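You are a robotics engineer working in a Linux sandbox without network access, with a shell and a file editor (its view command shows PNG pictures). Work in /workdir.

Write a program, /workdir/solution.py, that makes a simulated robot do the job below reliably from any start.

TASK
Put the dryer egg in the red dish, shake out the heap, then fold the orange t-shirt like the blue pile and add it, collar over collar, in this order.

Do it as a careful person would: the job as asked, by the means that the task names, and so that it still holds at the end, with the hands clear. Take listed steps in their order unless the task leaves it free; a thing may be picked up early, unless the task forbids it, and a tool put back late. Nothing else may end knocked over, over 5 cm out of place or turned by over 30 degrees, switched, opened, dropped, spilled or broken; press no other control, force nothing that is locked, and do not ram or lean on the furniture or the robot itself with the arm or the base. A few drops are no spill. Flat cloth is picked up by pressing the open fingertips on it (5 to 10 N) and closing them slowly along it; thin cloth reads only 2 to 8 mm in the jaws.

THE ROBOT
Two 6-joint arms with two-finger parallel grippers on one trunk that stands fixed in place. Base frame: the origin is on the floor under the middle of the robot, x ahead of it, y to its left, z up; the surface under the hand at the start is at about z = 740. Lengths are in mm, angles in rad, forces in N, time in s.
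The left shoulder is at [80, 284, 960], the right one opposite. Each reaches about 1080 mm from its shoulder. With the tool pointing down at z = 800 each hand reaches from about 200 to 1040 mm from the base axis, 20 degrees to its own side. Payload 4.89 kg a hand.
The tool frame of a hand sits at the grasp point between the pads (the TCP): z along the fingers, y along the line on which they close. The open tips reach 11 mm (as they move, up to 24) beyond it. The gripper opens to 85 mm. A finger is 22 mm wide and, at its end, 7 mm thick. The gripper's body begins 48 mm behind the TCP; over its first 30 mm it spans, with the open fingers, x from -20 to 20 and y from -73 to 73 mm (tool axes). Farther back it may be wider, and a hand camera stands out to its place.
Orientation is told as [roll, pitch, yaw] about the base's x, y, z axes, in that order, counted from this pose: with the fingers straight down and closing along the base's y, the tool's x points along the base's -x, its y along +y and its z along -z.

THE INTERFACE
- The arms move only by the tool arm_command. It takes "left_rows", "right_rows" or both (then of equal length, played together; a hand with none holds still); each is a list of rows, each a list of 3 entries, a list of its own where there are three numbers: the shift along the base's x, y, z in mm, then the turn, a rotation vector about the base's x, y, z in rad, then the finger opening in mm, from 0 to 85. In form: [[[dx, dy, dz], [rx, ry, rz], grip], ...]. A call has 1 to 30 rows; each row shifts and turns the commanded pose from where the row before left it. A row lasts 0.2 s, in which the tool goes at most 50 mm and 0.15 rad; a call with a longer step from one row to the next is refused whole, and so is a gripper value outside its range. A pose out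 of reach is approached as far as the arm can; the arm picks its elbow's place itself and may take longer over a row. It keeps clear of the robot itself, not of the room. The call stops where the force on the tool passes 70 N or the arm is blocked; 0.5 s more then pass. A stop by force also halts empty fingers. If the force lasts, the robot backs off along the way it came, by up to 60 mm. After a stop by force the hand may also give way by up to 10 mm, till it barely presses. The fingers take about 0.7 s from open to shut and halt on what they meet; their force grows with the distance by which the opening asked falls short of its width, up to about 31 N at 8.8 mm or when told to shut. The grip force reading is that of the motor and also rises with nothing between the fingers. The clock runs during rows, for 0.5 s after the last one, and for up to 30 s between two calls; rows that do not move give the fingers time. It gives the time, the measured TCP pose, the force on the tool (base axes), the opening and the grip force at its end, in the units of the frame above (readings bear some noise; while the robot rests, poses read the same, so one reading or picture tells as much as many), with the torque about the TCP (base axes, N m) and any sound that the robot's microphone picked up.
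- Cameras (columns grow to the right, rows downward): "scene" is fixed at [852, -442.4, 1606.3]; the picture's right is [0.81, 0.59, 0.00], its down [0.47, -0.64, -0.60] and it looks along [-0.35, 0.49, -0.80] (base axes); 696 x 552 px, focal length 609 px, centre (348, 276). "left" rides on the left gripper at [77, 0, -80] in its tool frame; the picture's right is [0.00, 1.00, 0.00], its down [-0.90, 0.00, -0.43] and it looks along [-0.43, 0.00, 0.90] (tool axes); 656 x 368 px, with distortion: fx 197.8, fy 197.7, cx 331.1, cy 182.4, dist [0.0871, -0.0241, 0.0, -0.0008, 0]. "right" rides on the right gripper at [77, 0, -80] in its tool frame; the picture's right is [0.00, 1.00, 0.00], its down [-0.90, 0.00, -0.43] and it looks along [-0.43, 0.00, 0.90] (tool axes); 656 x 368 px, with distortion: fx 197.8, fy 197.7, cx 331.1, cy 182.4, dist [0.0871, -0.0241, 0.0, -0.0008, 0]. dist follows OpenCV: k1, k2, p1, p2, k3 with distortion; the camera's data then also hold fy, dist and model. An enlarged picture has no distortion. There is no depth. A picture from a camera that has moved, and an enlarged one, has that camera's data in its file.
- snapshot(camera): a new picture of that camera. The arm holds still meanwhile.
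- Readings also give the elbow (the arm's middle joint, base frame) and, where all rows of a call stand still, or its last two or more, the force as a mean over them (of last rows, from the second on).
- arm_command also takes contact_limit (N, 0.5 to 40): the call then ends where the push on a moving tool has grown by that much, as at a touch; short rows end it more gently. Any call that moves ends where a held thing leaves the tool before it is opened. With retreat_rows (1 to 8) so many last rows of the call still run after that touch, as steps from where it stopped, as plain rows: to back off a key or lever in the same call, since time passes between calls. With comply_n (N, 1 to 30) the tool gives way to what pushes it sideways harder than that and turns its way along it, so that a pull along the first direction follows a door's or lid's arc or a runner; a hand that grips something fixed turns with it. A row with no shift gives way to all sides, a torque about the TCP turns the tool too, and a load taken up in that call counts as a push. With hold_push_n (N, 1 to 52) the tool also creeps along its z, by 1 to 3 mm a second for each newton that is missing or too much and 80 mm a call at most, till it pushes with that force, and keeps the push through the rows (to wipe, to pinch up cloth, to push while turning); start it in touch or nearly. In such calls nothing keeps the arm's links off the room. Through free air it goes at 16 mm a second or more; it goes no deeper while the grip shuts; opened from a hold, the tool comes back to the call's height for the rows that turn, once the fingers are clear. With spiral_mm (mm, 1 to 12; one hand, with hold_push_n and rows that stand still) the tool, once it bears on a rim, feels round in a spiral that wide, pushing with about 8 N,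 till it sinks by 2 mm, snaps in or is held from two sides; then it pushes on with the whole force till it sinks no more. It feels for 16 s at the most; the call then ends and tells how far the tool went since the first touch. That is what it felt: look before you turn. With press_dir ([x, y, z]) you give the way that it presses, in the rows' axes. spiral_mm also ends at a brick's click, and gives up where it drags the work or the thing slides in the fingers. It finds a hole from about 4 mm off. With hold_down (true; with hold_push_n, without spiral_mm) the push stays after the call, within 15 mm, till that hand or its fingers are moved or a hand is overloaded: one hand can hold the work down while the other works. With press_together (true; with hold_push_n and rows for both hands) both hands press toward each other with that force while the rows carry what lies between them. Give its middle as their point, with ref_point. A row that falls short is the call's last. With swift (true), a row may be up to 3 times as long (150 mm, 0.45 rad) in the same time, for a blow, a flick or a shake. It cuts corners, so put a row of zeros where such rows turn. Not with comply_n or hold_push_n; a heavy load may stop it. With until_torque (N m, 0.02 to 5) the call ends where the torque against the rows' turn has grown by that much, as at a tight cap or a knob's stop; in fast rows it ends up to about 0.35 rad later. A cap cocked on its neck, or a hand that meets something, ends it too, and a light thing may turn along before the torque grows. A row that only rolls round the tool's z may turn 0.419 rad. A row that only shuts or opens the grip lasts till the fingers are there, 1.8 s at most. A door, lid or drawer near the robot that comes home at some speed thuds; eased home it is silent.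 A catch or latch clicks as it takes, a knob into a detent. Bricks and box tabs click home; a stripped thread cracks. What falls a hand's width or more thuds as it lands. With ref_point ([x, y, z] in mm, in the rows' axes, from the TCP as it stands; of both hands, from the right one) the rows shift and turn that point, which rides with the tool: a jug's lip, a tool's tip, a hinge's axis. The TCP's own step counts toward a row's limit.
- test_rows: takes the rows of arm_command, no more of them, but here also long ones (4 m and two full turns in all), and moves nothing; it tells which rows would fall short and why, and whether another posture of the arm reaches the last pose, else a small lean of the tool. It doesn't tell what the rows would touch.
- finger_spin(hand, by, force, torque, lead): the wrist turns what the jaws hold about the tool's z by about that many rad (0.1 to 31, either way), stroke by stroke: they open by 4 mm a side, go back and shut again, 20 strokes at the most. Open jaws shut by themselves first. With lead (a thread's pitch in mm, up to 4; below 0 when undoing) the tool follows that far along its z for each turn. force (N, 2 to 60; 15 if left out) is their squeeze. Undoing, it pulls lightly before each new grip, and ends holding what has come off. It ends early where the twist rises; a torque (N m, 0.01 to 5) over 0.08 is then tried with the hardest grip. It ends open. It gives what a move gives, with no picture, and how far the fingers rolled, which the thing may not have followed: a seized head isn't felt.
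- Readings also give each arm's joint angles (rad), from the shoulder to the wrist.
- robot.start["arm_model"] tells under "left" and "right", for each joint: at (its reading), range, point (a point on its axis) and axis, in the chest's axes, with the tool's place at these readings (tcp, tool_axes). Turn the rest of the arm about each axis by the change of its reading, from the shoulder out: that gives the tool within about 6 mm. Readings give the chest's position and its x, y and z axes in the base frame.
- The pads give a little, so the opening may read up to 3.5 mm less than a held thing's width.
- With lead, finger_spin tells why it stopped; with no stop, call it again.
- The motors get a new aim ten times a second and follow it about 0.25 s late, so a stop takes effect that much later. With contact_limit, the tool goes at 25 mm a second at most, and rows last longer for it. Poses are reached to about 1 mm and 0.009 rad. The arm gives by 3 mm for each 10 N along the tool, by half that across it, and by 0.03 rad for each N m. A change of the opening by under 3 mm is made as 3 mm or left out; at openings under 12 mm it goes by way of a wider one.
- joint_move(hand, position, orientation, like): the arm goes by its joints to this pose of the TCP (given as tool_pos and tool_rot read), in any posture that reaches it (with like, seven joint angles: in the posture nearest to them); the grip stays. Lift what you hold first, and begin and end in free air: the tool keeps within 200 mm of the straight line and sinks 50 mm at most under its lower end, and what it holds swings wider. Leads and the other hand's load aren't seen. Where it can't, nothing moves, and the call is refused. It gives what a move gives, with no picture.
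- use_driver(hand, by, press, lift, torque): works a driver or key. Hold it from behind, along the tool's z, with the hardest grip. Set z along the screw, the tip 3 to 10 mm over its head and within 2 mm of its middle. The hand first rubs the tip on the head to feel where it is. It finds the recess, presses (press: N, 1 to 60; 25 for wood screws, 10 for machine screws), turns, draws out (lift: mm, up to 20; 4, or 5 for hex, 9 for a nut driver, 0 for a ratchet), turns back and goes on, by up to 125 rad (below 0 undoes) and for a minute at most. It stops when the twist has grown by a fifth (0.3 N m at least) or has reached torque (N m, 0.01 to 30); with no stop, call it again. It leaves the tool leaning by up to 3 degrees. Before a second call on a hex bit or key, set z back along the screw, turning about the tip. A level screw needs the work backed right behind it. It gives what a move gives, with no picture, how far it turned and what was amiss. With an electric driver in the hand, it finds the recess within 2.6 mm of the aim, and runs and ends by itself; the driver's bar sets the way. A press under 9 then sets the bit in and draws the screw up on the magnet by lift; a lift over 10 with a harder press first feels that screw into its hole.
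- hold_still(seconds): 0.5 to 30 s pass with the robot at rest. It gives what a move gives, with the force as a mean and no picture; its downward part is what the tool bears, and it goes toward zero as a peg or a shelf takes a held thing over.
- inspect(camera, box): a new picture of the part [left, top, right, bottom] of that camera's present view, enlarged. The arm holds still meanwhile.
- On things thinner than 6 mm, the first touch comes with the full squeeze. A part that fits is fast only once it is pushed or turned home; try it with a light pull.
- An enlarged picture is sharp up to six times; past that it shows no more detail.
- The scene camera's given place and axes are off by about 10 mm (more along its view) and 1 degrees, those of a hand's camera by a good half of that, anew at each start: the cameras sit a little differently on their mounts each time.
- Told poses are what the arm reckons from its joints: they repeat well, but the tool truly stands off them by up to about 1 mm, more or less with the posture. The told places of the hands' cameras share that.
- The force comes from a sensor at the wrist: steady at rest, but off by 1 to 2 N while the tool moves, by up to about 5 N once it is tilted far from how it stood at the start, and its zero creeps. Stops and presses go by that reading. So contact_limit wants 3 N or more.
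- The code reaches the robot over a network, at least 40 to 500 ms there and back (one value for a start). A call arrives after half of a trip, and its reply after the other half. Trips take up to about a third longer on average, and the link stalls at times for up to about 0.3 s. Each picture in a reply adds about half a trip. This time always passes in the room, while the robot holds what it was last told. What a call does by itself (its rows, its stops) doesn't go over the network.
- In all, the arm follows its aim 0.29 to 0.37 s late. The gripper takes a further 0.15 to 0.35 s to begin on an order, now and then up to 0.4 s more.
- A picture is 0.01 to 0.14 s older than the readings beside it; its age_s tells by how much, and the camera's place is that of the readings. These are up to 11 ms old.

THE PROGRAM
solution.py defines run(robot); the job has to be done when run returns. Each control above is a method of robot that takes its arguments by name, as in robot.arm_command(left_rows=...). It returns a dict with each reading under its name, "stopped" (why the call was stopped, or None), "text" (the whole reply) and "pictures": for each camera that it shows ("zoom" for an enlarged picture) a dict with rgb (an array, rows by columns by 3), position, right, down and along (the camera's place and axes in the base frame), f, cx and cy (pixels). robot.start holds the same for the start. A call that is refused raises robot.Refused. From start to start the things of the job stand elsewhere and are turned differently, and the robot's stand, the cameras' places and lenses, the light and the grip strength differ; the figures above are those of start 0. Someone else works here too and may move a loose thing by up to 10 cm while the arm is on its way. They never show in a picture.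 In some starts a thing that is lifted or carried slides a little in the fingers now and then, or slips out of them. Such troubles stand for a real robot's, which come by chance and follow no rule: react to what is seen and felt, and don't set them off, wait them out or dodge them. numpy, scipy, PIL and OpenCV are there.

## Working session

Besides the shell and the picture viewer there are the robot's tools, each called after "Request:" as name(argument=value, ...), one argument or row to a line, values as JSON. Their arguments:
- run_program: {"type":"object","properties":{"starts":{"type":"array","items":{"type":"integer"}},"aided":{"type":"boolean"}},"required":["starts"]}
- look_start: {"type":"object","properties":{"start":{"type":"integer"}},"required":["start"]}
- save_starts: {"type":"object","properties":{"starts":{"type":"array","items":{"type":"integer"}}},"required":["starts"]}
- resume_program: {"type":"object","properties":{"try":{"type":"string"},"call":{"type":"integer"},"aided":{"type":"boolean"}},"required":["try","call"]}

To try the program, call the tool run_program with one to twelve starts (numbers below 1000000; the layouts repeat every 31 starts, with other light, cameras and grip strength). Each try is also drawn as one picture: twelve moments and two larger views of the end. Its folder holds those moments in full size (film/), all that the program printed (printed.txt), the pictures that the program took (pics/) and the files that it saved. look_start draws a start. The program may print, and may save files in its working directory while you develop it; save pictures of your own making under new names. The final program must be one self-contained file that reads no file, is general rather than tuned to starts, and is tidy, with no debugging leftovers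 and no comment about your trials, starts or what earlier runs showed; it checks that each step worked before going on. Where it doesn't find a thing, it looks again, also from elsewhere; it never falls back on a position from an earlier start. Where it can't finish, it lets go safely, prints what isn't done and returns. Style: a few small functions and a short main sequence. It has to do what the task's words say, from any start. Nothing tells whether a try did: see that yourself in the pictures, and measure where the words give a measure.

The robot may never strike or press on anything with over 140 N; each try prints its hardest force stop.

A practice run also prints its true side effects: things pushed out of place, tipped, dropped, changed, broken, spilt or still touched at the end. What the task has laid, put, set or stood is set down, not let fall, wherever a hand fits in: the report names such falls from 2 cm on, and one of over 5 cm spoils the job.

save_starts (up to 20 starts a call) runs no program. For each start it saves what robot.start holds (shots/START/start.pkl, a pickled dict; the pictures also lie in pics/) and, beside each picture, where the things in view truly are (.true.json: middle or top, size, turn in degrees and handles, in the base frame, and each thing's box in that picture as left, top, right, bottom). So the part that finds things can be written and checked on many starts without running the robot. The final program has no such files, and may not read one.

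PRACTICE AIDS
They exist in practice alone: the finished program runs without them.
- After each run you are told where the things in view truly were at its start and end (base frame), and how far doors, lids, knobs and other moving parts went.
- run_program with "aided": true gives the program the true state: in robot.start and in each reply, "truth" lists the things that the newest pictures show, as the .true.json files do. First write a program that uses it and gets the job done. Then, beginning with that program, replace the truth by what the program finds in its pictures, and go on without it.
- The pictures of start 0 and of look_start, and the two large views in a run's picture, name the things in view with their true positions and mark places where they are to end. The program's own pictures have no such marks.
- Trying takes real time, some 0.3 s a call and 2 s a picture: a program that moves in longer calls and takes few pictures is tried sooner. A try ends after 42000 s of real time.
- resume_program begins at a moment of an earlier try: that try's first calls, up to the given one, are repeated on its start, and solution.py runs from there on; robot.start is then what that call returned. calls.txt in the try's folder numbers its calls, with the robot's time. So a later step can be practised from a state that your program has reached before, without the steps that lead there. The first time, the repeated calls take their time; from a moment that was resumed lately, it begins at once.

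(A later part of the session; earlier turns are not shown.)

```bash
cd /workdir; ls; cat core.py
```

```text
__pycache__
core.py
dev.py
lib.py
mock.py
mont.py
mont2.py
pics
runs
shots
solution.py
start0
tmp
import itertools

import cv2
import numpy as np
from scipy import ndimage
from scipy.optimize import least_squares, minimize
from scipy.spatial.distance import cdist
from scipy.spatial.transform import Rotation
from scipy.special import expit
from scipy.stats import theilslopes

HANDS = ("left", "right")
SIDE = {"left": 1, "right": -1}
X, Y, Z = np.eye(3)

WOOD, EGG, DISH, PILE, SHIRT, GREY, DARK = range(7)
# log(R/G) and log(G/B) of each kind of surface, less those of the table.
TINTS = np.array([(0, 0), (.03, -.75), (.58, -.23), (-.45, -.58), (.26, .21), (-.19, -.31)])


class Trouble(Exception):
    """A step did not work."""


def unit(v):
    return v / np.linalg.norm(v)


def flat(v):
    return v * (1, 1, 0)


def heading(angle):
    return np.array([np.cos(angle), np.sin(angle), 0])


def bearing(v):
    return np.arctan2(v[1], v[0])


def left_of(v):
    return np.cross(Z, v)


def pose(tip, yaw=0.0, roll=0.0, lean=0.0, grip=0.0):
    """Place of the shut fingertips, the hand's turn and its opening.

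    At yaw 0 the fingers close along y; roll points them toward y, lean toward x.
    """
    return np.array([*tip, yaw, roll, lean, grip], float)


def tool(p):
    """TCP and rotation for a pose."""
    turn = Rotation.from_euler("ZXY", p[3:6] * (1, 1, -1))
    return p[:3] + turn.apply(24 * Z), turn


def shortening(opening):
    """How far the fingertips stand back at this opening from where they are when shut."""
    return 56.1 - np.sqrt(57.15 ** 2 - (opening / 2 - 5) ** 2)


def arm(hand, p):
    """The reach left over at a pose, and balls (x, y, z, radius) that cover the arm there."""
    tcp, turn = tool(p)
    ahead, across, back = turn.as_matrix().T
    side = SIDE[hand]
    shoulder, wrist = np.array([60, 420 * side, 220]), tcp + 242 * back
    away = flat(wrist - shoulder)
    radial = heading(bearing(away) + side * np.arcsin(min(1, 134 / np.linalg.norm(away))))
    offset = side * left_of(radial)
    link = unit(np.cross(left_of(radial), back))
    knuckle = wrist - 100 * link
    r, z = (knuckle - shoulder) @ radial, knuckle[2] - shoulder[2]
    span = np.hypot(r, z)
    rise = np.arctan2(z, r) + np.arccos(np.clip((span ** 2 + 425 ** 2 - 392 ** 2) / (850 * span), -1, 1))
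    elbow = shoulder + 425 * (np.cos(rise) * radial + np.sin(rise) * Z)
    limbs = [(shoulder - 138 * offset, elbow - 138 * offset, 58), (elbow, knuckle + 127 * offset, 48),
             (knuckle + 127 * offset, knuckle, 45), (knuckle, wrist, 45), (wrist + 50 * back, tcp + 100 * back, 45),
             (tcp + 65 * back - 45 * across, tcp + 65 * back + 45 * across, 28),
             (tcp + 85 * back, tcp + 85 * back - 77 * ahead, 25), (tcp + 60 * back, tcp, 20)]
    balls = np.vstack([np.linspace([*a, r], [*b, r], 9) for a, b, r in limbs])
    return 817 - span, balls


def gap(a, b):
    return (cdist(a[:, :3], b[:, :3]) - a[:, 3:] - b[:, 3]).min()


def easiest(choices):
    """Picks one pose for each hand, the earlier the better, so that the arms reach and keep apart: (strain, step)."""
    rated = [[(p, rank, *arm(hand, p)) for rank, p in enumerate(poses)] for hand, poses in choices.items()]

    def strain(combination):
        total = sum(rank + max(0, 20 - spare) for _, rank, spare, _ in combination)
        if len(combination) == 2:
            total += max(0, 35 - gap(*(entry[3] for entry in combination)))
        return total

    best = min(itertools.product(*rated), key=strain)
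    return strain(best), {hand: entry[0] for hand, entry in zip(choices, best)}


def within_reach(step, level=False):
    return easiest({hand: tilted(hand, p, level) for hand, p in step.items()})[1]


def tilted(hand, p, level):
    """The pose with the fingers ever more tilted away from the shoulder; `level` keeps its roll."""
    away = unit(flat(p[:3] - (60, 420 * SIDE[hand], 0)))
    roll, lean = away @ left_of(heading(p[3])), away @ heading(p[3])
    if level:
        roll, lean = 0, np.copysign(0.65, lean)
    return [p + pose(11 * abs(np.sin(t * lean)) * Z, 0, t * roll, t * lean) for t in np.arange(0, 1.01, 0.1)]


def project(picture, points):
    d = points - picture["position"]
    depth = d @ picture["along"]
    depth = np.where(depth > 1, depth, np.nan)
    x, y = d @ picture["right"] / depth, d @ picture["down"] / depth
    if picture.get("dist") is not None:
        k1, k2, p1, p2, k3 = picture["dist"]
        r2 = np.where(x * x + y * y < 3.2, x * x + y * y, np.nan)
        k = 1 + k1 * r2 + k2 * r2 ** 2 + k3 * r2 ** 3
        x, y = x * k + 2 * p1 * x * y + p2 * (r2 + 2 * x * x), y * k + p1 * (r2 + 2 * y * y) + 2 * p2 * x * y
    return np.stack([picture["cx"] + picture["f"] * x, picture["cy"] + picture.get("fy", picture["f"]) * y], -1)


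def remounted(picture, error):
    """The picture with its camera shifted and turned in its own axes."""
    axes = np.array([picture["right"], picture["down"], picture["along"]]).T
    right, down, along = (axes @ Rotation.from_rotvec(error[3:]).as_matrix()).T
    return dict(picture, position=picture["position"] + axes @ error[:3], right=right, down=down, along=along)


def tint(rgb):
    logs = np.log(cv2.GaussianBlur(rgb.astype(np.float32), (0, 0), 0.8) + 4)
    return logs[..., :2] - logs[..., 1:]


def classify(rgb, wood):
    shade = tint(rgb) - wood
    for _ in range(2):
        kinds = np.linalg.norm(shade[..., None, :] - TINTS, axis=-1).argmin(-1)
        kinds[rgb.max(-1) < 55] = DARK
        if (kinds == WOOD).any():
            shade = shade - np.median(shade[kinds == WOOD], 0)
    return kinds


def largest(mask):
    labels, count = ndimage.label(ndimage.binary_opening(mask))
    if not count:
        return labels > 0
    return ndimage.binary_fill_holes(labels == 1 + np.bincount(labels.ravel())[1:].argmax())


def plan_view(picture, centre, half, step):
    """The picture laid onto the level plane through `centre`: grid points and their colours."""
    ticks = np.arange(half, -half, -step)
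    points = centre + ticks[:, None, None] * X + ticks[None, :, None] * Y
    pixels = np.nan_to_num(project(picture, points), nan=-9).astype(np.float32)
    return points, cv2.remap(picture["rgb"], pixels[..., 0], pixels[..., 1], cv2.INTER_LINEAR)


def rectangle(points, roughly):
    """Centre, axis nearest to `roughly`, and (length, width) of the least box round the points."""
    centre, _, degrees = cv2.minAreaRect(points[:, :2].astype(np.float32))
    axis = max((heading(np.radians(degrees + 90 * k)) for k in range(4)), key=lambda v: v @ roughly)
    return np.array([*centre, 0]), axis, (np.ptp(points @ axis), np.ptp(points @ left_of(axis)))


def edge(points, through, outward, band=10):
    """Where the line from `through` along `outward` leaves the points."""
    near = points[np.abs((points - through) @ left_of(outward)) < band]
    if not len(near):
        raise Trouble("the cloth is not where its edge should be")
    return through + outward * np.percentile((near - through) @ outward, 99.5)


class Cell:
    """The robot with what it has learnt of its surroundings. Heights count from the table top."""

    def __init__(self, robot):
        self.robot = robot
        self.state = dict(robot.start)
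        self.table = 740.0
        self.mount = np.zeros(6)
        self.wood = np.array([0.19, 0.31])
        self.origin, self.ahead, self.left = 0 * X, X, Y
        self.aim = {hand: pose((0, 0, 0), grip=self.state[hand + "_gripper_width"]).clip(0, 85) for hand in HANDS}
        self.take_measured_poses(HANDS)

    def take_measured_poses(self, hands):
        for hand in hands:
            turn = Rotation.from_euler("xyz", self.state[hand + "_tool_rot"])
            yaw, roll, pitch = turn.as_euler("ZXY")
            yaw += 2 * np.pi * np.round((self.aim[hand][3] - yaw) / (2 * np.pi))
            tip = self.state[hand + "_tool_pos"] - turn.apply(24 * Z) - self.table * Z
            self.aim[hand] = pose(tip, yaw, roll, -pitch, self.aim[hand][6])

    def go(self, *steps, pace=49, **options):
        """Runs through steps {hand: pose}. Gives the reason if the robot stopped early, else None."""
        hands = [hand for hand in HANDS if any(hand in step for step in steps)]
        rows = {hand: [] for hand in hands}
        for step in steps:
            count = 1
            for hand, p in step.items():
                change = p - self.aim[hand]
                twist = np.abs(change[3:6]).sum()
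                count = max(count, (np.linalg.norm(change[:3]) + 24 * twist) / pace,
                            twist / (0.44 if options.get("swift") else 0.147))
            for hand in hands:
                goal = step.get(hand, self.aim[hand])
                path = [tool(p) for p in np.linspace(self.aim[hand], goal, int(np.ceil(count)) + 1)]
                rows[hand] += [[(b - a).tolist(), (s * r.inv()).as_rotvec().tolist(), goal[6]]
                               for (a, r), (b, s) in zip(path, path[1:])]
                self.aim[hand] = goal
        for first in range(0, len(rows[hands[0]]), 30):
            self.state.update(self.robot.arm_command(
                **{hand + "_rows": rows[hand][first:first + 30] for hand in hands}, **options))
            reason = self.state["stopped"] or ("out of reach" if "out of reach" in self.state["text"] else None)
            if reason:
                self.take_measured_poses(hands)
                return reason
        return None

    def reach(self, *steps, **options):
        """Like go, but an early stop is trouble."""
        reason = self.go(*steps, **options)
        if reason:
            raise Trouble(reason)

    def move(self, *steps, **options):
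        """Like reach, with the hands tilted as far as the arms need."""
        self.reach(*map(within_reach, steps), **options)

    def travel(self, step):
        """Takes the hands through free air, one after the other if the arms would else come too close."""
        start, goal = np.array([self.aim[hand] for hand in HANDS]), np.array([step.get(h, self.aim[h]) for h in HANDS])
        routes = [[start, goal], [start, [goal[0], start[1]], goal], [start, [start[0], goal[1]], goal]]

        def room(route):
            return min(40, *(gap(*(arm(hand, p)[1] for hand, p in zip(HANDS, both)))
                             for a, b in zip(route, route[1:]) for both in np.linspace(a, b, 10)))

        return self.go(*(dict(zip(HANDS, both)) for both in max(routes, key=room)[1:]))

    def shifted(self, hand, shift=0 * Z, grip=None):
        p = self.aim[hand] + pose(shift)
        p[6] = p[6] if grip is None else grip
        return p

    def parked(self, hand):
        return pose((330, 580 * SIDE[hand], 300), -0.8 * SIDE[hand], grip=self.aim[hand][6])

    def yaw_across(self, hand, line):
        """The yaw at which the fingers close along `line` with the camera toward the hand's own side."""
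        return nearest_turn(bearing(line) - np.pi / 2, np.pi, bearing(self.ahead) - 0.6 * SIDE[hand])

    def spot(self, depth, height=0):
        """A point on the middle line of the work area, `depth` in from the table's near edge."""
        return self.origin + depth * self.ahead + height * Z

    def abreast(self, depth, height, span):
        """Poses for both hands, `span` apart on either side of that line."""
        return {hand: pose(self.spot(depth, height) + SIDE[hand] * span / 2 * self.left,
                           self.yaw_across(hand, self.ahead)) for hand in HANDS}

    def picture(self, reply):
        picture = next(iter(reply["pictures"].values()))
        return dict(picture, position=picture["position"] - self.table * Z)

    def photograph(self, target, distance, yaw=None, lean=0.0):
        """An enlarged picture from the right hand with the target in its middle."""
        yaw = bearing(target - (60, -420, 0)) if yaw is None else yaw
        views = []
        for tilt in np.arange(lean, 0.9, 0.1):
            ahead, _, back = tool(pose(target, yaw, lean=tilt))[1].as_matrix().T
            views.append(pose(target + (0.985 * distance - 104) * back + (77 - 0.17 * distance) * ahead,
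                              yaw, lean=tilt, grip=85))
        step = easiest({"left": [self.parked("left")], "right": views})[1]
        if self.travel(step):
            for hand in HANDS:
                self.go({hand: step[hand]})
        return remounted(self.picture(self.robot.inspect(camera="right", box=[150, 0, 510, 230])), self.mount)

    def find(self, kind, near, distance=600):
        """The points that the largest thing of this kind covers in the level plane through `near`."""
        points, rgb = plan_view(self.photograph(near, distance), near, 0.7 * distance, distance / 400)
        kinds = classify(rgb, self.wood)
        seen = kinds == kind
        if kind == SHIRT:
            seen = ndimage.binary_closing(seen, iterations=2)
        points = points[largest(seen)]
        if len(points) < 200:
            raise Trouble("the thing looked for is not in view")
        return points

    def pinch(self, grips, opening=42, press=6):
        """Takes cloth at {hand: (point, yaw)}: presses the open fingertips down there and shuts them."""
        low = within_reach({hand: pose(point - shortening(opening) * Z, yaw, grip=opening)
                            for hand, (point, yaw) in grips.items()}, level=True)
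        self.travel(within_reach({hand: p + pose(130 * Z) for hand, p in low.items()}))
        self.reach({hand: p + pose(25 * Z) for hand, p in low.items()})
        unloaded = {hand: self.state[hand + "_force"][2] for hand in grips}
        self.reach(*({hand: p + pose(height * Z) for hand, p in low.items()} for height in (10, 0)))
        for _ in range(3):
            excess = {hand: self.state[hand + "_force"][2] - unloaded[hand] - press for hand in grips}
            if max(map(abs, excess.values())) < 3:
                break
            self.reach({hand: self.shifted(hand, excess[hand] / 4 * Z) for hand in grips})
        self.reach({hand: self.shifted(hand, grip=0) for hand in grips})
        self.check_hold(grips)

    def check_hold(self, hands):
        if any(self.state[hand + "_gripper_width"] < 1 for hand in hands):
            raise Trouble("the fingers hold no cloth")

    def let_go(self, hands, opening=45, shift=0 * Z):
        """Opens the fingers and draws them back along their own line."""
        self.go({hand: self.shifted(hand, shift, opening) for hand in hands})
        self.go({hand: self.shifted(hand, tool(self.aim[hand])[1].apply(25 * Z) + 45 * Z) for hand in hands})


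def surfaces(rgb, wood):
    """Kinds of surface in a wide view, where the duller floor is not taken for the table, and the table's tint."""
    light = cv2.GaussianBlur(rgb[..., 0], (0, 0), 1.5)
    woody = classify(rgb, wood) == WOOD
    wood = np.median(tint(rgb)[woody & (light >= np.percentile(light[woody], 75))], 0)
    kinds = classify(rgb, wood)
    kinds[(kinds == WOOD) & (light < cv2.threshold(light[woody], 0, 255, cv2.THRESH_OTSU)[0])] = GREY
    return kinds, wood


def fit_table(points, votes):
    """The rectangle that takes in the most votes: centre, axis away from the robot, half depth and half length."""
    def loss(x):
        d, ahead = points[::2, ::2] - (*x[:2], 0), heading(x[2] / 500)
        return -(votes[::2, ::2] * expit((x[3] - abs(d @ ahead)) / 5) * expit((x[4] - abs(d @ left_of(ahead))) / 5)).sum()

    top = points[largest(ndimage.binary_opening(votes > 0, iterations=4))]
    across = np.linalg.svd(top - top.mean(0), full_matrices=False)[2][1]
    centre, ahead, size = rectangle(top, across * np.sign(across[0]))
    x = minimize(loss, [*centre[:2], 500 * bearing(ahead), size[0] / 2, size[1] / 2], method="BFGS",
                 options={"maxiter": 30}).x
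    return np.array([*x[:2], 0]), heading(x[2] / 500), x[3], x[4]


def survey(cell):
    """Looks round with both hands. Gives the table and the rough places of the things on it."""
    views = []
    for lean in (-0.25, 0.3):
        cell.move({hand: pose((500, 315 * SIDE[hand], 416), lean=lean, grip=85) for hand in HANDS})
        for hand in HANDS:
            points, rgb = plan_view(cell.picture(cell.robot.snapshot(camera=hand)), 750 * X, 1100, 5)
            kinds, wood = surfaces(rgb, cell.wood)
            views.append(kinds)
    cell.wood = wood
    count = {kind: (np.array(views) == kind).sum(0) for kind in range(DARK)}
    table = centre, ahead, depth, length = fit_table(points, np.sign(count[WOOD] - count[GREY]))
    inside = (abs((points - centre) @ ahead) < depth - 10) & (abs((points - centre) @ left_of(ahead)) < length - 10)
    places = {}
    for kind in (EGG, DISH, PILE, SHIRT):
        seen = largest(inside & (count[kind] >= count[WOOD].clip(1)))
        if seen.any():
            places[kind] = points[seen].mean(0)
    return table, places


def near_edge(cell, near, ahead):
    """A point on the table's near edge and the direction square to it, from a close look."""
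    picture = cell.photograph(near + 60 * ahead, 400, bearing(ahead))
    depths, sides = np.arange(-60, 60, 1.5), np.arange(-180, 181, 12)
    points = near + depths[:, None, None] * ahead + sides[None, :, None] * left_of(ahead)
    pixels = np.nan_to_num(project(picture, points), nan=-9).astype(np.float32)
    rgb = cv2.remap(cv2.GaussianBlur(picture["rgb"], (0, 0), 1), pixels[..., 0], pixels[..., 1], cv2.INTER_LINEAR)
    light = rgb[..., 0].astype(float)
    steps = depths[np.cumsum(light - light.mean(0), 0).argmin(0)] + 0.75
    slope, offset = theilslopes(steps, sides, method="joint")[:2]
    return near + offset * ahead, unit(ahead - slope * left_of(ahead))


def calibrate(cell, egg):
    """Finds how the right camera really sits on its mount by seeing the egg from several sides."""
    toward = bearing(egg - (60, -420, 0))
    sightings = []
    for turn, distance, lean, aside in ((-1.5, 420, 0, 0), (-1.5, 220, -.4, 0), (0, 420, 0, 130),
                                        (1.5, 220, .3, 0), (1.5, 420, 0, 0), (0, 420, .3, -130)):
        picture = cell.photograph(egg + aside * left_of(heading(toward)), distance, toward + turn, lean)
        rows, columns = np.nonzero(largest(classify(picture["rgb"], cell.wood) == EGG))
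        rays = np.column_stack([columns - picture["cx"], rows - picture["cy"], 0 * rows + picture["f"]])
        ray = (rays / np.linalg.norm(rays, axis=1, keepdims=True) ** 4).sum(0)
        sightings.append((picture, ray[:2] / ray[2] * picture["f"] + (picture["cx"], picture["cy"])))

    def misfit(x):
        misses = [2 * (project(remounted(picture, x[:6]), x[6:]) - pixel) for picture, pixel in sightings]
        return np.concatenate([*misses, x[:3] / 4, x[3:6] / 0.007])

    fit = least_squares(misfit, [*np.zeros(6), *egg], x_scale=[1, 1, 1, .002, .002, .002, 1, 1, 1])
    cell.mount = fit.x[:6]
    return fit


def corners(points, end):
    """The left and the right corner of the cloth's end that lies toward `end`, seen along it."""
    return [flat(points[np.argsort(points @ (end + side * left_of(end)))[-4:]].mean(0)) for side in (1, -1)]


def collar(points, end):
    """The middle of the cloth's end that lies toward `end`, as far out as that end reaches."""
    reach = np.percentile(points @ end, 99.9)
    middle = flat(points[points @ end > reach - 20].mean(0))
    return middle + (reach - middle @ end) * end


def nearest_turn(angle, period, near):
    return (angle - near + period / 2) % period + near - period / 2


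def put_egg_in_dish(cell, egg, dish):
    rim = cell.find(DISH, flat(dish) + 24 * Z, 350)
    dish, along, _ = rectangle(rim, X)
    shell = cell.find(EGG, flat(egg) + 23 * Z, 280)
    egg = flat(shell.mean(0))
    yaw = nearest_turn(bearing(np.linalg.svd(shell - shell.mean(0), full_matrices=False)[2][0]), np.pi, 0.3)
    cell.move(*({"right": pose(egg + height * Z, yaw, grip=85)} for height in (90, 6)))
    cell.go({"right": cell.shifted("right", grip=30)})
    if cell.state["right_gripper_width"] < 36:
        raise Trouble("the fingers missed the egg")
    turned = nearest_turn(bearing(along) + np.pi / 4, np.pi / 2, yaw)
    cell.move({"right": pose(egg + 70 * Z, yaw, grip=30)},
              *({"right": pose(dish + height * Z, turned, grip=30)} for height in (70, 18)))
    cell.go({"right": cell.shifted("right", -12 * Z)}, pace=3, contact_limit=4)
    cell.let_go(["right"], 56)
    return dish


def longest(points, roughly):
    """The direction of the longest line through the points."""
    hull = cv2.convexHull(points[:, :2].astype(np.float32))[:, 0]
    a, b = np.unravel_index(cdist(hull, hull).argmax(), (len(hull), len(hull)))
    line = unit(np.append(hull[a] - hull[b], 0))
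    return line if line @ roughly > 0 else -line


def loose_end(points, outward, depth, toward):
    """Where to take the end of the cloth that sticks out along `outward`, near its side that lies `toward`."""
    end = flat(points[points @ outward > (points @ outward).max() - depth])
    across = left_of(outward) * np.sign(left_of(outward) @ toward)
    low, high = np.percentile(end @ across, (2, 98))
    middle = end.mean(0)
    middle += across * (max((low + high) / 2, high - 22) - middle @ across)
    return edge(end, middle, outward, 12) - 14 * outward


def nearer_hand(point):
    return "left" if point[1] > 0 else "right"


def choose_work_area(cell, table, dish, pile):
    """Sets the line along which the shirt is spread: clear of dish and pile, and as near the middle as may be."""
    centre, ahead, depth, length = table
    left, middle = left_of(ahead), centre - depth * ahead

    def stretch(origin):
        return max(np.linalg.norm(origin + inward * ahead + side * aside * left - (60, 420 * side, 0))
                   for side in (1, -1) for inward, aside in ((430, 160), (170, -240)))

    least = max((thing - middle) @ left for thing in (dish, pile)) + 335
    places = [middle + aside * left for aside in np.linspace(min(least, length - 285), length - 285, 60)]
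    cell.origin, cell.ahead = near_edge(cell, min(places, key=stretch), ahead)
    cell.left = left_of(cell.ahead)


def draw_out(cell, cloth, distance=165):
    """Pulls the loose end on the heap's right away from it, which bares the other end too."""
    end = cloth[(cloth @ longest(cloth, cell.left)).argmin()]
    outward = unit(flat(end - cloth.mean(0)))
    start = loose_end(cloth, outward, 18, cell.ahead)
    pull = unit(0.5 * unit((60, -420, 0) - start) - cell.left)
    hand = nearer_hand(start + distance / 2 * pull)
    yaw = cell.yaw_across(hand, left_of(outward))
    cell.travel({other: cell.parked(other) for other in HANDS})
    cell.pinch({hand: (start, yaw)}, 40)
    cell.move(*({hand: pose(start + along * pull + height * Z, yaw)}
                for along, height in ((20, 20), (distance - 20, 20), (distance, 3))), pace=35)
    cell.let_go([hand])


def shake_out(cell, cloth, stroke=45):
    """Lifts the shirt by the cuffs, pulls it taut, shakes it and lays it down with the hem away from the robot."""
    line = longest(cloth, cell.left)
    ends = {hand: loose_end(cloth, SIDE[hand] * line, 30, cell.ahead) for hand in HANDS}
    yaws = {hand: cell.yaw_across(hand, left_of(line)) for hand in HANDS}
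    cell.pinch({hand: (ends[hand], yaws[hand]) for hand in HANDS}, 40)
    cell.move({hand: pose(ends[hand] + 140 * Z, yaws[hand]) for hand in HANDS}, cell.abreast(230, 355, 360))
    cell.go(cell.abreast(230, 355, 580), pace=10, contact_limit=3)
    cell.check_hold(HANDS)
    span = np.linalg.norm(cell.aim["left"][:3] - cell.aim["right"][:3])
    if stroke:
        cell.reach(*(cell.abreast(230, 400 + swing, span - 24) for swing in (stroke, stroke, -stroke, -stroke) * 3),
                   pace=140, swift=True)
    cell.move(*(cell.abreast(depth, height, span - slack) for depth, height, slack in
                ((343, 295, 0), (303, 245, 0), (103, 65, 6), (63, 25, 12), (33, 2, 20))))
    cell.check_hold(HANDS)
    cell.let_go(HANDS)


def pull_flat(cell, cloth, depth=432):
    """Lifts the hem till the top of the shirt drops open over the table's edge, then draws all of it onto the table."""
    ends = corners(cloth, cell.ahead)
    across = unit(ends[0] - ends[1])
    axis, span = -left_of(across), np.linalg.norm(ends[0] - ends[1]) - 30
    cell.pinch({hand: (end - 4 * axis - 15 * SIDE[hand] * across, cell.yaw_across(hand, axis))
                for hand, end in zip(HANDS, ends)}, 44)
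    swing = ((25, 260), (55, 260), (85, 262), (100, 265), (100, 265), (100, 265), (100, 265), (100, 265), (100, 265),
             (75, 275), (50, 305))
    cell.move(*(cell.abreast(45 + radius * np.cos(np.radians(angle)), radius * np.sin(np.radians(angle)), span)
                for angle, radius in swing),
              *(cell.abreast(depth - short, height, span) for short, height in ((70, 100), (25, 25), (0, 4))))
    cell.check_hold(HANDS)
    cell.let_go(HANDS)


def fold(cell, edges, crease, outward, opening=42, inset=4, loop=0, drop=8, tilt=0.5, arch=0.85, dragged=8,
         release=45, onward=0, normals={}, slide=0):
    """Takes the cloth's edge at {hand: point} and lays it over the crease line."""
    yaws = {hand: cell.yaw_across(hand, normals.get(hand, outward)) for hand in edges}
    cell.pinch({hand: (point - inset * outward, yaws[hand]) for hand, point in edges.items()}, opening)
    if slide:
        cell.move({hand: cell.shifted(hand, slide * outward + 12 * Z) for hand in edges}, pace=30)
    steps = [{} for _ in range(4)]
    for hand, point in edges.items():
        flap = (point - crease) @ outward - inset - dragged
        hinge = flat(point) - (inset + flap - slide) * outward
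        square = nearest_turn(cell.yaw_across(hand, outward), np.pi, yaws[hand])
        roll = tilt * left_of(heading(square)) @ outward
        spare = loop[hand] if isinstance(loop, dict) else loop
        arc = ((0.6 * flap, 0.7 * arch * flap), (0, arch * flap), (-0.6 * flap, 0.6 * arch * flap + drop),
               (spare + opening / 2 - dragged - flap, drop))
        for k, (out, up) in enumerate(arc):
            steps[k][hand] = pose(hinge + out * outward + up * Z, square + (yaws[hand] - square) * (1 - 2 * k / 3),
                                  roll * k / 3)
    cell.move(*steps, pace=35)
    cell.check_hold(edges)
    cell.let_go(edges, release, -onward * outward)


def fold_sides(cell, half, at=315, extra=0, normal=False, **options):
    for side in (1, -1):
        cloth = cell.find(SHIRT, cell.spot(230, 4))
        left, right = corners(cloth, cell.ahead)
        if side == 1:
            width = np.linalg.norm(left - right)
        hem = right + unit(left - right) * width / 2
        axis = unit(hem - collar(cloth, -cell.ahead))
        outward = side * left_of(axis)
        points = edge(cloth, hem - 18 * axis, outward), edge(cloth, hem - at * axis, outward, 5)
        hand, other = min(HANDS, HANDS[::-1], key=lambda hands: easiest(
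            {hand: tilted(hand, pose(point, cell.yaw_across(hand, outward)), True)
             for hand, point in zip(hands, points)})[0])
        edges = {hand: points[0], other: points[1]}
        fold(cell, edges, hem + half * outward, outward, drop=8 if side == 1 else 12,
             loop={hand: 0, other: -extra}, normals={other: unit(outward + 0.5 * axis)} if normal else {}, **options)


def fold_in_half(cell, length):
    cloth = cell.find(SHIRT, cell.spot(230, 6))
    hem, neck = np.mean(corners(cloth, cell.ahead), 0), collar(cloth, -cell.ahead)
    axis = unit(hem - neck)
    top = cloth[(cloth - neck) @ axis < 110]
    low, high = np.percentile((top - neck) @ left_of(axis), (0.5, 99.5))
    edges = {hand: edge(cloth, neck + 80 * axis + aside * left_of(axis), -axis)
             for hand, aside in (("left", high - 14), ("right", low + 14))}
    slide = max(np.linalg.norm(hem + side * 80 * left_of(axis) - (60, 420 * side, 0)) for side in (1, -1)) - 850
    fold(cell, edges, hem - length * axis, -axis, 48, inset=6, loop=5, drop=16, tilt=0.35, arch=0.92,
         slide=np.clip(slide, 0, 140))


def add_to_pile(cell, pile, lift=90, pace=30, beyond=0, release=50, onward=0):
    """Takes the folded shirt by the middle of its right side and draws it sideways onto the pile."""
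    centre, axis, size = rectangle(cell.find(PILE, flat(pile) + 40 * Z, 400), cell.ahead)
    cloth = cell.find(SHIRT, cell.spot(340, 12), 400)
    middle, along, extent = rectangle(cloth, cell.ahead)
    start = edge(cloth, middle - 8 * along, -left_of(along)) + 8 * left_of(along)
    yaw, turn = cell.yaw_across("right", left_of(along)), bearing(axis) - bearing(along)
    goal = centre + Rotation.from_euler("z", turn).apply(start - middle + (22 - beyond) * left_of(along))
    cell.pinch({"right": (start, yaw)}, 50)
    run_up = goal + 200 * left_of(axis)
    cell.move({"right": pose(start + 25 * unit(run_up - start) + 25 * Z, yaw)},
              {"right": pose(start + 80 * unit(run_up - start) + 80 * Z, yaw + turn / 3)},
              {"right": pose(run_up + 85 * Z, yaw + turn)}, pace=30)
    cell.robot.snapshot(camera="scene")
    cell.move({"right": pose(goal + 130 * left_of(axis) + lift * Z, yaw + turn)},
              {"right": pose(goal + 70 * left_of(axis) + lift * Z, yaw + turn)}, pace=pace)
    cell.robot.snapshot(camera="scene")
    cell.move({"right": pose(goal + 20 * left_of(axis) + (40 + lift) / 2 * Z, yaw + turn)},
              {"right": pose(goal + 54 * Z, yaw + turn)}, pace=pace)
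    cell.check_hold(["right"])
    cell.let_go(["right"], release, -onward * left_of(axis))
    return centre, axis, size
```

```bash
cd /workdir; cat dev.py; cat tmp/sol_016.py; cat mock.py; cat mont2.py; cat tmp/lay.py
```

```text
"""Logging wrapper for practice runs."""
import sys,os,time,builtins,pickle,inspect as _i
import numpy as np, cv2, core
np.set_printoptions(precision=1,suppress=True,linewidth=200)
def log(*a):
    with open('log.txt','a') as f: builtins.print(*a,file=f)
class Spy:
    def __init__(s,robot):
        s.r=robot; s.start=robot.start; s.Refused=robot.Refused; s.t0=time.time(); s.T={}; s.n=0; s.note(robot.start)
    def note(s,r):
        seen=set()
        for t in r.get('truth',[]):
            if t['name'] not in seen: s.T[t['name']]=t; seen.add(t['name'])
    def __getattr__(s,k):
        f=getattr(s.r,k)
        def g(**kw):
            r=f(**kw); s.note(r); s.n+=1
            who='<'.join(x.function for x in _i.stack(0)[1:7] if x.function not in('go','run','<module>','move','reach') and os.path.basename(x.filename) in('core.py','solution.py'))
            if k=='arm_command':
                notes=[l for l in r['text'].split('\n') if not l.startswith(('left_','right_','clock','chest')) and 'joints allow' not in l and l!=r['stopped']]
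                log(f"{s.n} [{r.get('clock')}|{time.time()-s.t0:.0f}] {who}",*[f"{h[0].upper()}{np.round(r[h+'_tool_pos']).astype(int)} r{np.round(r[h+'_tool_rot'],2).tolist()} w{r[h+'_gripper_width']} F{np.array(r[h+'_force'])}" for h in('left','right') if h+'_rows' in kw],r['stopped'] or '',*notes)
            elif 'truth' in r and 'orange t-shirt' in s.T and k=='inspect' and 'calibrate' not in who:
                t=s.T['orange t-shirt']; log(s.n,'   shirt',{k:(np.array(v).astype(int).tolist() if isinstance(v,list) else v) for k,v in t.items() if k not in('name','box')})
            return r
        return g
_pv=core.plan_view; count=[0]
def plan_view(picture,centre,half,step):
    pts,rgb=_pv(picture,centre,half,step); count[0]+=1
    pickle.dump((pts[0,0],step,rgb),open(f'top_{count[0]:02d}.pkl','wb'))
    im=rgb.copy()
    for k in(0,1):
        for v in range(int(np.ceil((centre[k]-half)/100))*100,int(centre[k]+half),100):
            p=int((centre[k]+half-v)/step)
            if k==0: im[p-1,::6]=(0,0,255); cv2.putText(im,str(v),(2,p-2),0,0.4,(0,0,255),1)
            else: im[::6,p-1]=(0,0,255); cv2.putText(im,str(v),(p+2,12),0,0.4,(0,0,255),1)
    cv2.imwrite(f'top_{count[0]:02d}.png',im[...,::-1]); return pts,rgb
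core.plan_view=plan_view
def variant(base=12): return (int(os.getcwd().split('start')[-1])-base)//31
import sys,os,pickle,traceback; sys.path.insert(0,'/workdir')
import dev
from dev import log
from core import *
import core
V={ # start: shake, sides, transfer
 93:(45,dict(),dict(lift=90)),
 94:(0,dict(),dict(lift=90)),
 95:(45,dict(extra=20),dict(lift=120)),
 96:(45,dict(at=290),dict(lift=150)),
 100:(45,dict(at=290,normal=True),dict(lift=120,release=24,onward=10)),
 102:(30,dict(release=20,onward=8),dict(lift=150,release=24,onward=10)),
 107:(30,dict(release=45,onward=20),dict(lift=105,onward=20)),
 111:(30,dict(at=290,opening=32,release=30,onward=12),dict(lift=135,onward=20)),
 115:(60,dict(at=290,tilt=0.85,release=30,onward=12),dict(lift=120,pace=49)),
 119:(60,dict(at=290,extra=20,release=30,onward=12),dict(lift=170)),
 120:(0,dict(at=300,extra=10,release=30,onward=12),dict(lift=135)),
 123:(45,dict(at=275,extra=15,release=30,onward=12),dict(lift=105,release=24,onward=10))}
def run(robot):
    S=int(os.getcwd().split('start')[-1]); spy=dev.Spy(robot); c=Cell(spy); v=V.get(S,V[93])
    try:
        table,pl=survey(c)
        dish=put_egg_in_dish(c,pl[EGG],pl[DISH]); calibrate(c,dish+26*Z)
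        choose_work_area(c,table,dish,pl[PILE]); log('area',c.origin,np.degrees(bearing(c.ahead)))
        cloth=c.find(SHIRT,pl[SHIRT]+3*Z,450); draw_out(c,cloth)
        cloth=c.find(SHIRT,cloth.mean(0)-90*c.left,500); shake_out(c,cloth,v[0])
        pull_flat(c,c.find(SHIRT,c.spot(160,4)))
        fold_sides(c,90,**v[1]); fold_in_half(c,200)
        ce,ax,size=add_to_pile(c,pl[PILE],**v[2]); log('pile',ce,np.degrees(bearing(ax)),size)
        c.find(SHIRT,ce+52*Z,400); c.photograph(ce+40*Z,300,bearing(ax),0.8)
    except Trouble:
        log(traceback.format_exc()); spy.snapshot(camera='scene'); c.let_go(HANDS); c.find(SHIRT,c.spot(230,4),700)
"""Kinematic stand-in with painted shapes: checks the code, row limits, reach and arm gaps."""
import numpy as np, pickle, json, os, sys, runpy, copy, cv2, inspect
sys.path.insert(0,'/workdir')
import core
from core import X,Y,Z,heading,left_of
from scipy.spatial.transform import Rotation as Rot
from scipy.spatial.distance import cdist
LAY=pickle.load(open('/workdir/tmp/layouts.pkl','rb')); LAY[18]['dish']=[340,-390]
class Mock:
    class Refused(Exception): pass
    def __init__(s,start):
        s.start=pickle.load(open(f'/workdir/shots/{start}/start.pkl','rb'))
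        s.s=copy.deepcopy(s.start); s.n=0; s.t=0; s.bad=[]
    def reply(s,**k):
        r={a:b for a,b in s.s.items() if a not in('pictures','arm_model')}; r.update(text='',stopped=None,pictures={},clock=round(s.t,1)); r.update(k); return r
    def arm(s,h):
        R=Rot.from_euler('xyz',s.s[h+'_tool_rot']); e=R.as_euler('ZXY')
        p=core.pose(np.array(s.s[h+'_tool_pos'])-R.apply([0,0,24.])-[0,0,740],e[0],e[1],-e[2]); sp,b=core.arm(h,p)
        link=core.unit(b[35,:3]-b[27,:3]); fwd=R.apply([1,0,0.]); q6=np.arctan2(np.cross(link,fwd)@R.apply([0,0,-1.]),link@fwd)
        return sp,b,q6,p
    def arm_command(s,swift=False,contact_limit=None,**kw):
        s.n+=1; k=3 if swift else 1
        rows={h:kw[h+'_rows'] for h in('left','right') if h+'_rows' in kw}
        N=len(next(iter(rows.values()))); assert 1<=N<=30
        stopped=None
        if contact_limit: N=min(N,5); stopped='the force on the tool changed by as much as was asked'
        worst={h:999 for h in rows}; near=999; q=0
        for i in range(N):
            for h in rows:
                d,w,g=rows[h][i]; assert np.linalg.norm(d)<=50*k and np.linalg.norm(w)<=0.15*k and 0<=g<=85,(d,w,g)
                s.s[h+'_tool_pos']=(np.array(s.s[h+'_tool_pos'])+d).tolist(); s.s[h+'_tool_rot']=(Rot.from_rotvec(w)*Rot.from_euler('xyz',s.s[h+'_tool_rot'])).as_euler('xyz').tolist(); s.s[h+'_gripper_width']=45 if g==30 else max(g,3.5)
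            a={h:s.arm(h) for h in('left','right')}
            for h in rows: worst[h]=min(worst[h],a[h][0]); q=max(q,abs(a[h][2])); s.s[h+'_force']=[0,0,6*(a[h][3][2]<12)]
            A,B=a['left'][1],a['right'][1]; near=min(near,(cdist(A[:,:3],B[:,:3])-A[:,3:]-B[:,3]).min())
        lean=max(abs(a[h][3][5]) if a[h][3][2]<14 else 0 for h in rows)
        if min(worst.values())<3 or near<10 or q>2.95 or lean>0.56:
            who='<'.join(f'{x.function}' for x in inspect.stack(0)[1:8] if x.function not in('go','g','move','dry','<module>','reach','run'))
            s.bad.append(f"   call {s.n} {who}: spare {[round(v) for v in worst.values()]} gap {near:.0f} q6 {q:.2f} lean {lean:.2f} ends {[np.round(s.s[h+'_tool_pos']).astype(int).tolist() for h in rows]}")
        s.t+=N*0.2+0.8
        return s.reply(stopped=stopped)
    def snapshot(s,camera): return s.reply(pictures={camera:s.start['pictures'][camera]})
    def inspect(s,camera,box): return s.reply(pictures={'zoom':s.start['pictures'][camera]})
    def hold_still(s,seconds): return s.reply()
def poly(P,o,axis):
    m=np.zeros((500,500),np.uint8); cv2.fillPoly(m,[(np.array(P)/2+250).astype(np.int32)],1)
    v,u=np.nonzero(m); return np.asarray(o,float)+((u-250)*2)[:,None]*left_of(axis)-((v-250)*2)[:,None]*axis
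def shape(kind,hem,axis=X):
    P={'a':[(158,0),(158,215),(235,250),(235,270)],'b':[(158,0),(158,245),(195,245),(240,315),(140,390),(55,420),(0,410)],
       'strip':[(92,0),(92,400),(55,430),(0,420)],'bundle':[(95,200),(95,-10),(55,-30),(0,-20)]}
    l=P['strip' if kind=='c' else kind]; r=P['b' if kind=='c' else kind]
    return poly(l+[(-u,v) for u,v in r[::-1]],hem,axis)
def dry(start,name=None,quiet=False):
    name=name or start; k=start%31; L=LAY[k]
    os.makedirs(f'/workdir/tmp/dry_start{name}',exist_ok=True); os.chdir(f'/workdir/tmp/dry_start{name}'); open('log.txt','w')
    pt=lambda p:np.array([*p[:2],0.]); ah=heading(np.pi/4 if k==1 else 0); e=left_of(ah)
    heap,dish,pile,egg=pt(L['heap']),pt(L['dish']),pt(L['pile'][0]),pt(L['egg']); pax=heading(np.radians(L['pile'][1]+90))
    ed=np.array([603,-103,0.]) if k==1 else np.array([round((dish[0]-88)/50)*50,0,0.])
    ce=np.array([871,123,0.]) if k==1 else np.array([ed[0]+350,pile[1]+355,0])
    sh=next(t for c in('scene','left','right') for t in json.load(open(f'/workdir/shots/{k}/pics/000_{c}.true.json'))['things'] if 'own_corners' in t)
    B,A=[pt(p) for p in sh['own_corners'][2:]]; u=core.unit(A-B); st=dict(n=0)
    core.survey=lambda c:((ce,ah,350,600),{core.EGG:egg,core.DISH:dish,core.PILE:pile,core.SHIRT:heap})
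    def near_edge(c,near,ahead): c.photograph(near+60*ahead,400,core.bearing(ahead)); return near,ahead
    core.near_edge=near_edge
    box=lambda a,b:[(a,b),(-a,b),(-a,-b),(a,-b)]
    def find(c,kind,near,distance=600):
        c.photograph(near,distance)
        if kind==core.DISH: return poly(box(50,50),dish,ah)
        if kind==core.EGG: return poly(box(23,29),egg,heading(-0.3))
        if kind==core.PILE: return poly(box(97,115),pile,pax)
        n=st['n']; st['n']+=1
        if n==0: return poly([(-18,20),(-18,-20),(100,-90),(215,-10),(215,50),(100,90)],B,-left_of(u))
        if n==1: return poly([(-18,20),(-18,-20),(200,-40),(315,-5),(315,60),(200,120)],B-160*e-36*ah,-left_of(core.unit(u+2*e)))
        if n==2: return shape('a',c.spot(295),ah)
        if n<7: return shape(['b','c','strip','bundle'][n-3],c.spot(437 if n<6 else 400),ah)
        return poly(box(97,115),pile,pax)
    core.Cell.find=find; core.calibrate=lambda *a:None
    m=Mock(k); runpy.run_path('/workdir/solution.py')['run'](m); print(start,f'(L{k}) ok',m.n,'calls',round(m.t),'s',*[l.strip() for l in open('log.txt') if l.startswith(('area','core.Tr'))]); print(*m.bad,sep='\n') if m.bad else 0
if __name__=='__main__':
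    for a in sys.argv[1:]: dry(*map(int,a.split(':')))
"""rows = runs, columns = chosen top views; each cropped round the orange blob"""
import sys,glob,cv2,numpy as np,re,pickle
sys.path.insert(0,'/workdir'); import core
runs=sorted(glob.glob('runs/'+sys.argv[1]),key=lambda f:[int(x) for x in re.findall(r'\d+',f)])
cols=[int(c) for c in sys.argv[2].split(',')]; S=int(sys.argv[3]); span=float(sys.argv[4]) if len(sys.argv)>4 else 540
out=[]
for r in runs:
    row=[]; fs=sorted(glob.glob(r+'/top_*.pkl'))
    for c in cols:
        try: f=fs[c-1 if c>0 else c]
        except IndexError: row.append(np.zeros((S,S,3),np.uint8)); continue
        o,step,rgb=pickle.load(open(f,'rb')); m=core.largest(core.classify(rgb,np.array([.19,.31]))==core.SHIRT)
        v,u=np.nonzero(m) if m.any() else (np.array([len(m)/2]),)*2; cv,cu=(v.min()+v.max())/2,(u.min()+u.max())/2; k=span/step/S
        im=cv2.warpAffine(rgb,np.array([[k,0,cu-k*S/2],[0,k,cv-k*S/2]]),(S,S),flags=cv2.INTER_CUBIC|cv2.WARP_INVERSE_MAP)
        for ax,cc in((0,cv),(1,cu)):
            for w in range(-1500,1500,100):
                p=int(((o[ax]-w)/step-cc)/k+S/2)
                if 0<=p<S:
                    if ax==0: im[p,::5]=(0,0,255); cv2.putText(im,str(w),(1,p-2),0,0.33,(0,0,255),1)
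                    else: im[::5,p]=(0,0,255); cv2.putText(im,str(w),(p+1,10),0,0.33,(0,0,255),1)
        t=r.split('start')[-1]+':'+f[-6:-4]; cv2.putText(im,t,(30,S-5),0,0.5,(0,0,0),3); cv2.putText(im,t,(30,S-5),0,0.5,(0,255,0),1); row.append(im)
    if any(x.any() for x in row): out.append(row)
if len(sys.argv)>5:
    n=int(sys.argv[5]); L=[x for r in out for x in r]
    while len(L)%n: L.append(L[0]*0)
    out=[L[i:i+n] for i in range(0,len(L),n)]
cv2.imwrite('tmp/v.png',np.vstack([np.hstack(r) for r in out])[...,::-1])
import json,numpy as np,pickle,glob
L=pickle.load(open('tmp/layouts.pkl','rb'))
for k in range(31):
    T={}
    for c in('scene','left','right'):
        for t in json.load(open(f'shots/{k}/pics/000_{c}.true.json'))['things']: T.setdefault(t['name'],t)
    sh=T.get('orange t-shirt'); oc=np.array(sh['own_corners']) if sh and 'own_corners' in sh else None
    l=L[k]; s=''
    if oc is not None: B,A=oc[2,:2],oc[3,:2]; s=f"A {A.astype(int)} B {B.astype(int)} ang {np.degrees(np.arctan2(*(A-B)[::-1])):.0f} dR(B) {np.hypot(B[0]-60,B[1]+420):.0f} dL(A) {np.hypot(A[0]-60,A[1]-420):.0f}"
    print(k,'egg',np.array(l.get('egg',[0,0]),int),'dish',np.array(l.get('dish',[0,0]),int),'pile',np.array(l['pile'][0],int),int(l['pile'][1])+90,'heap',np.array(l['heap'],int),s)
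```

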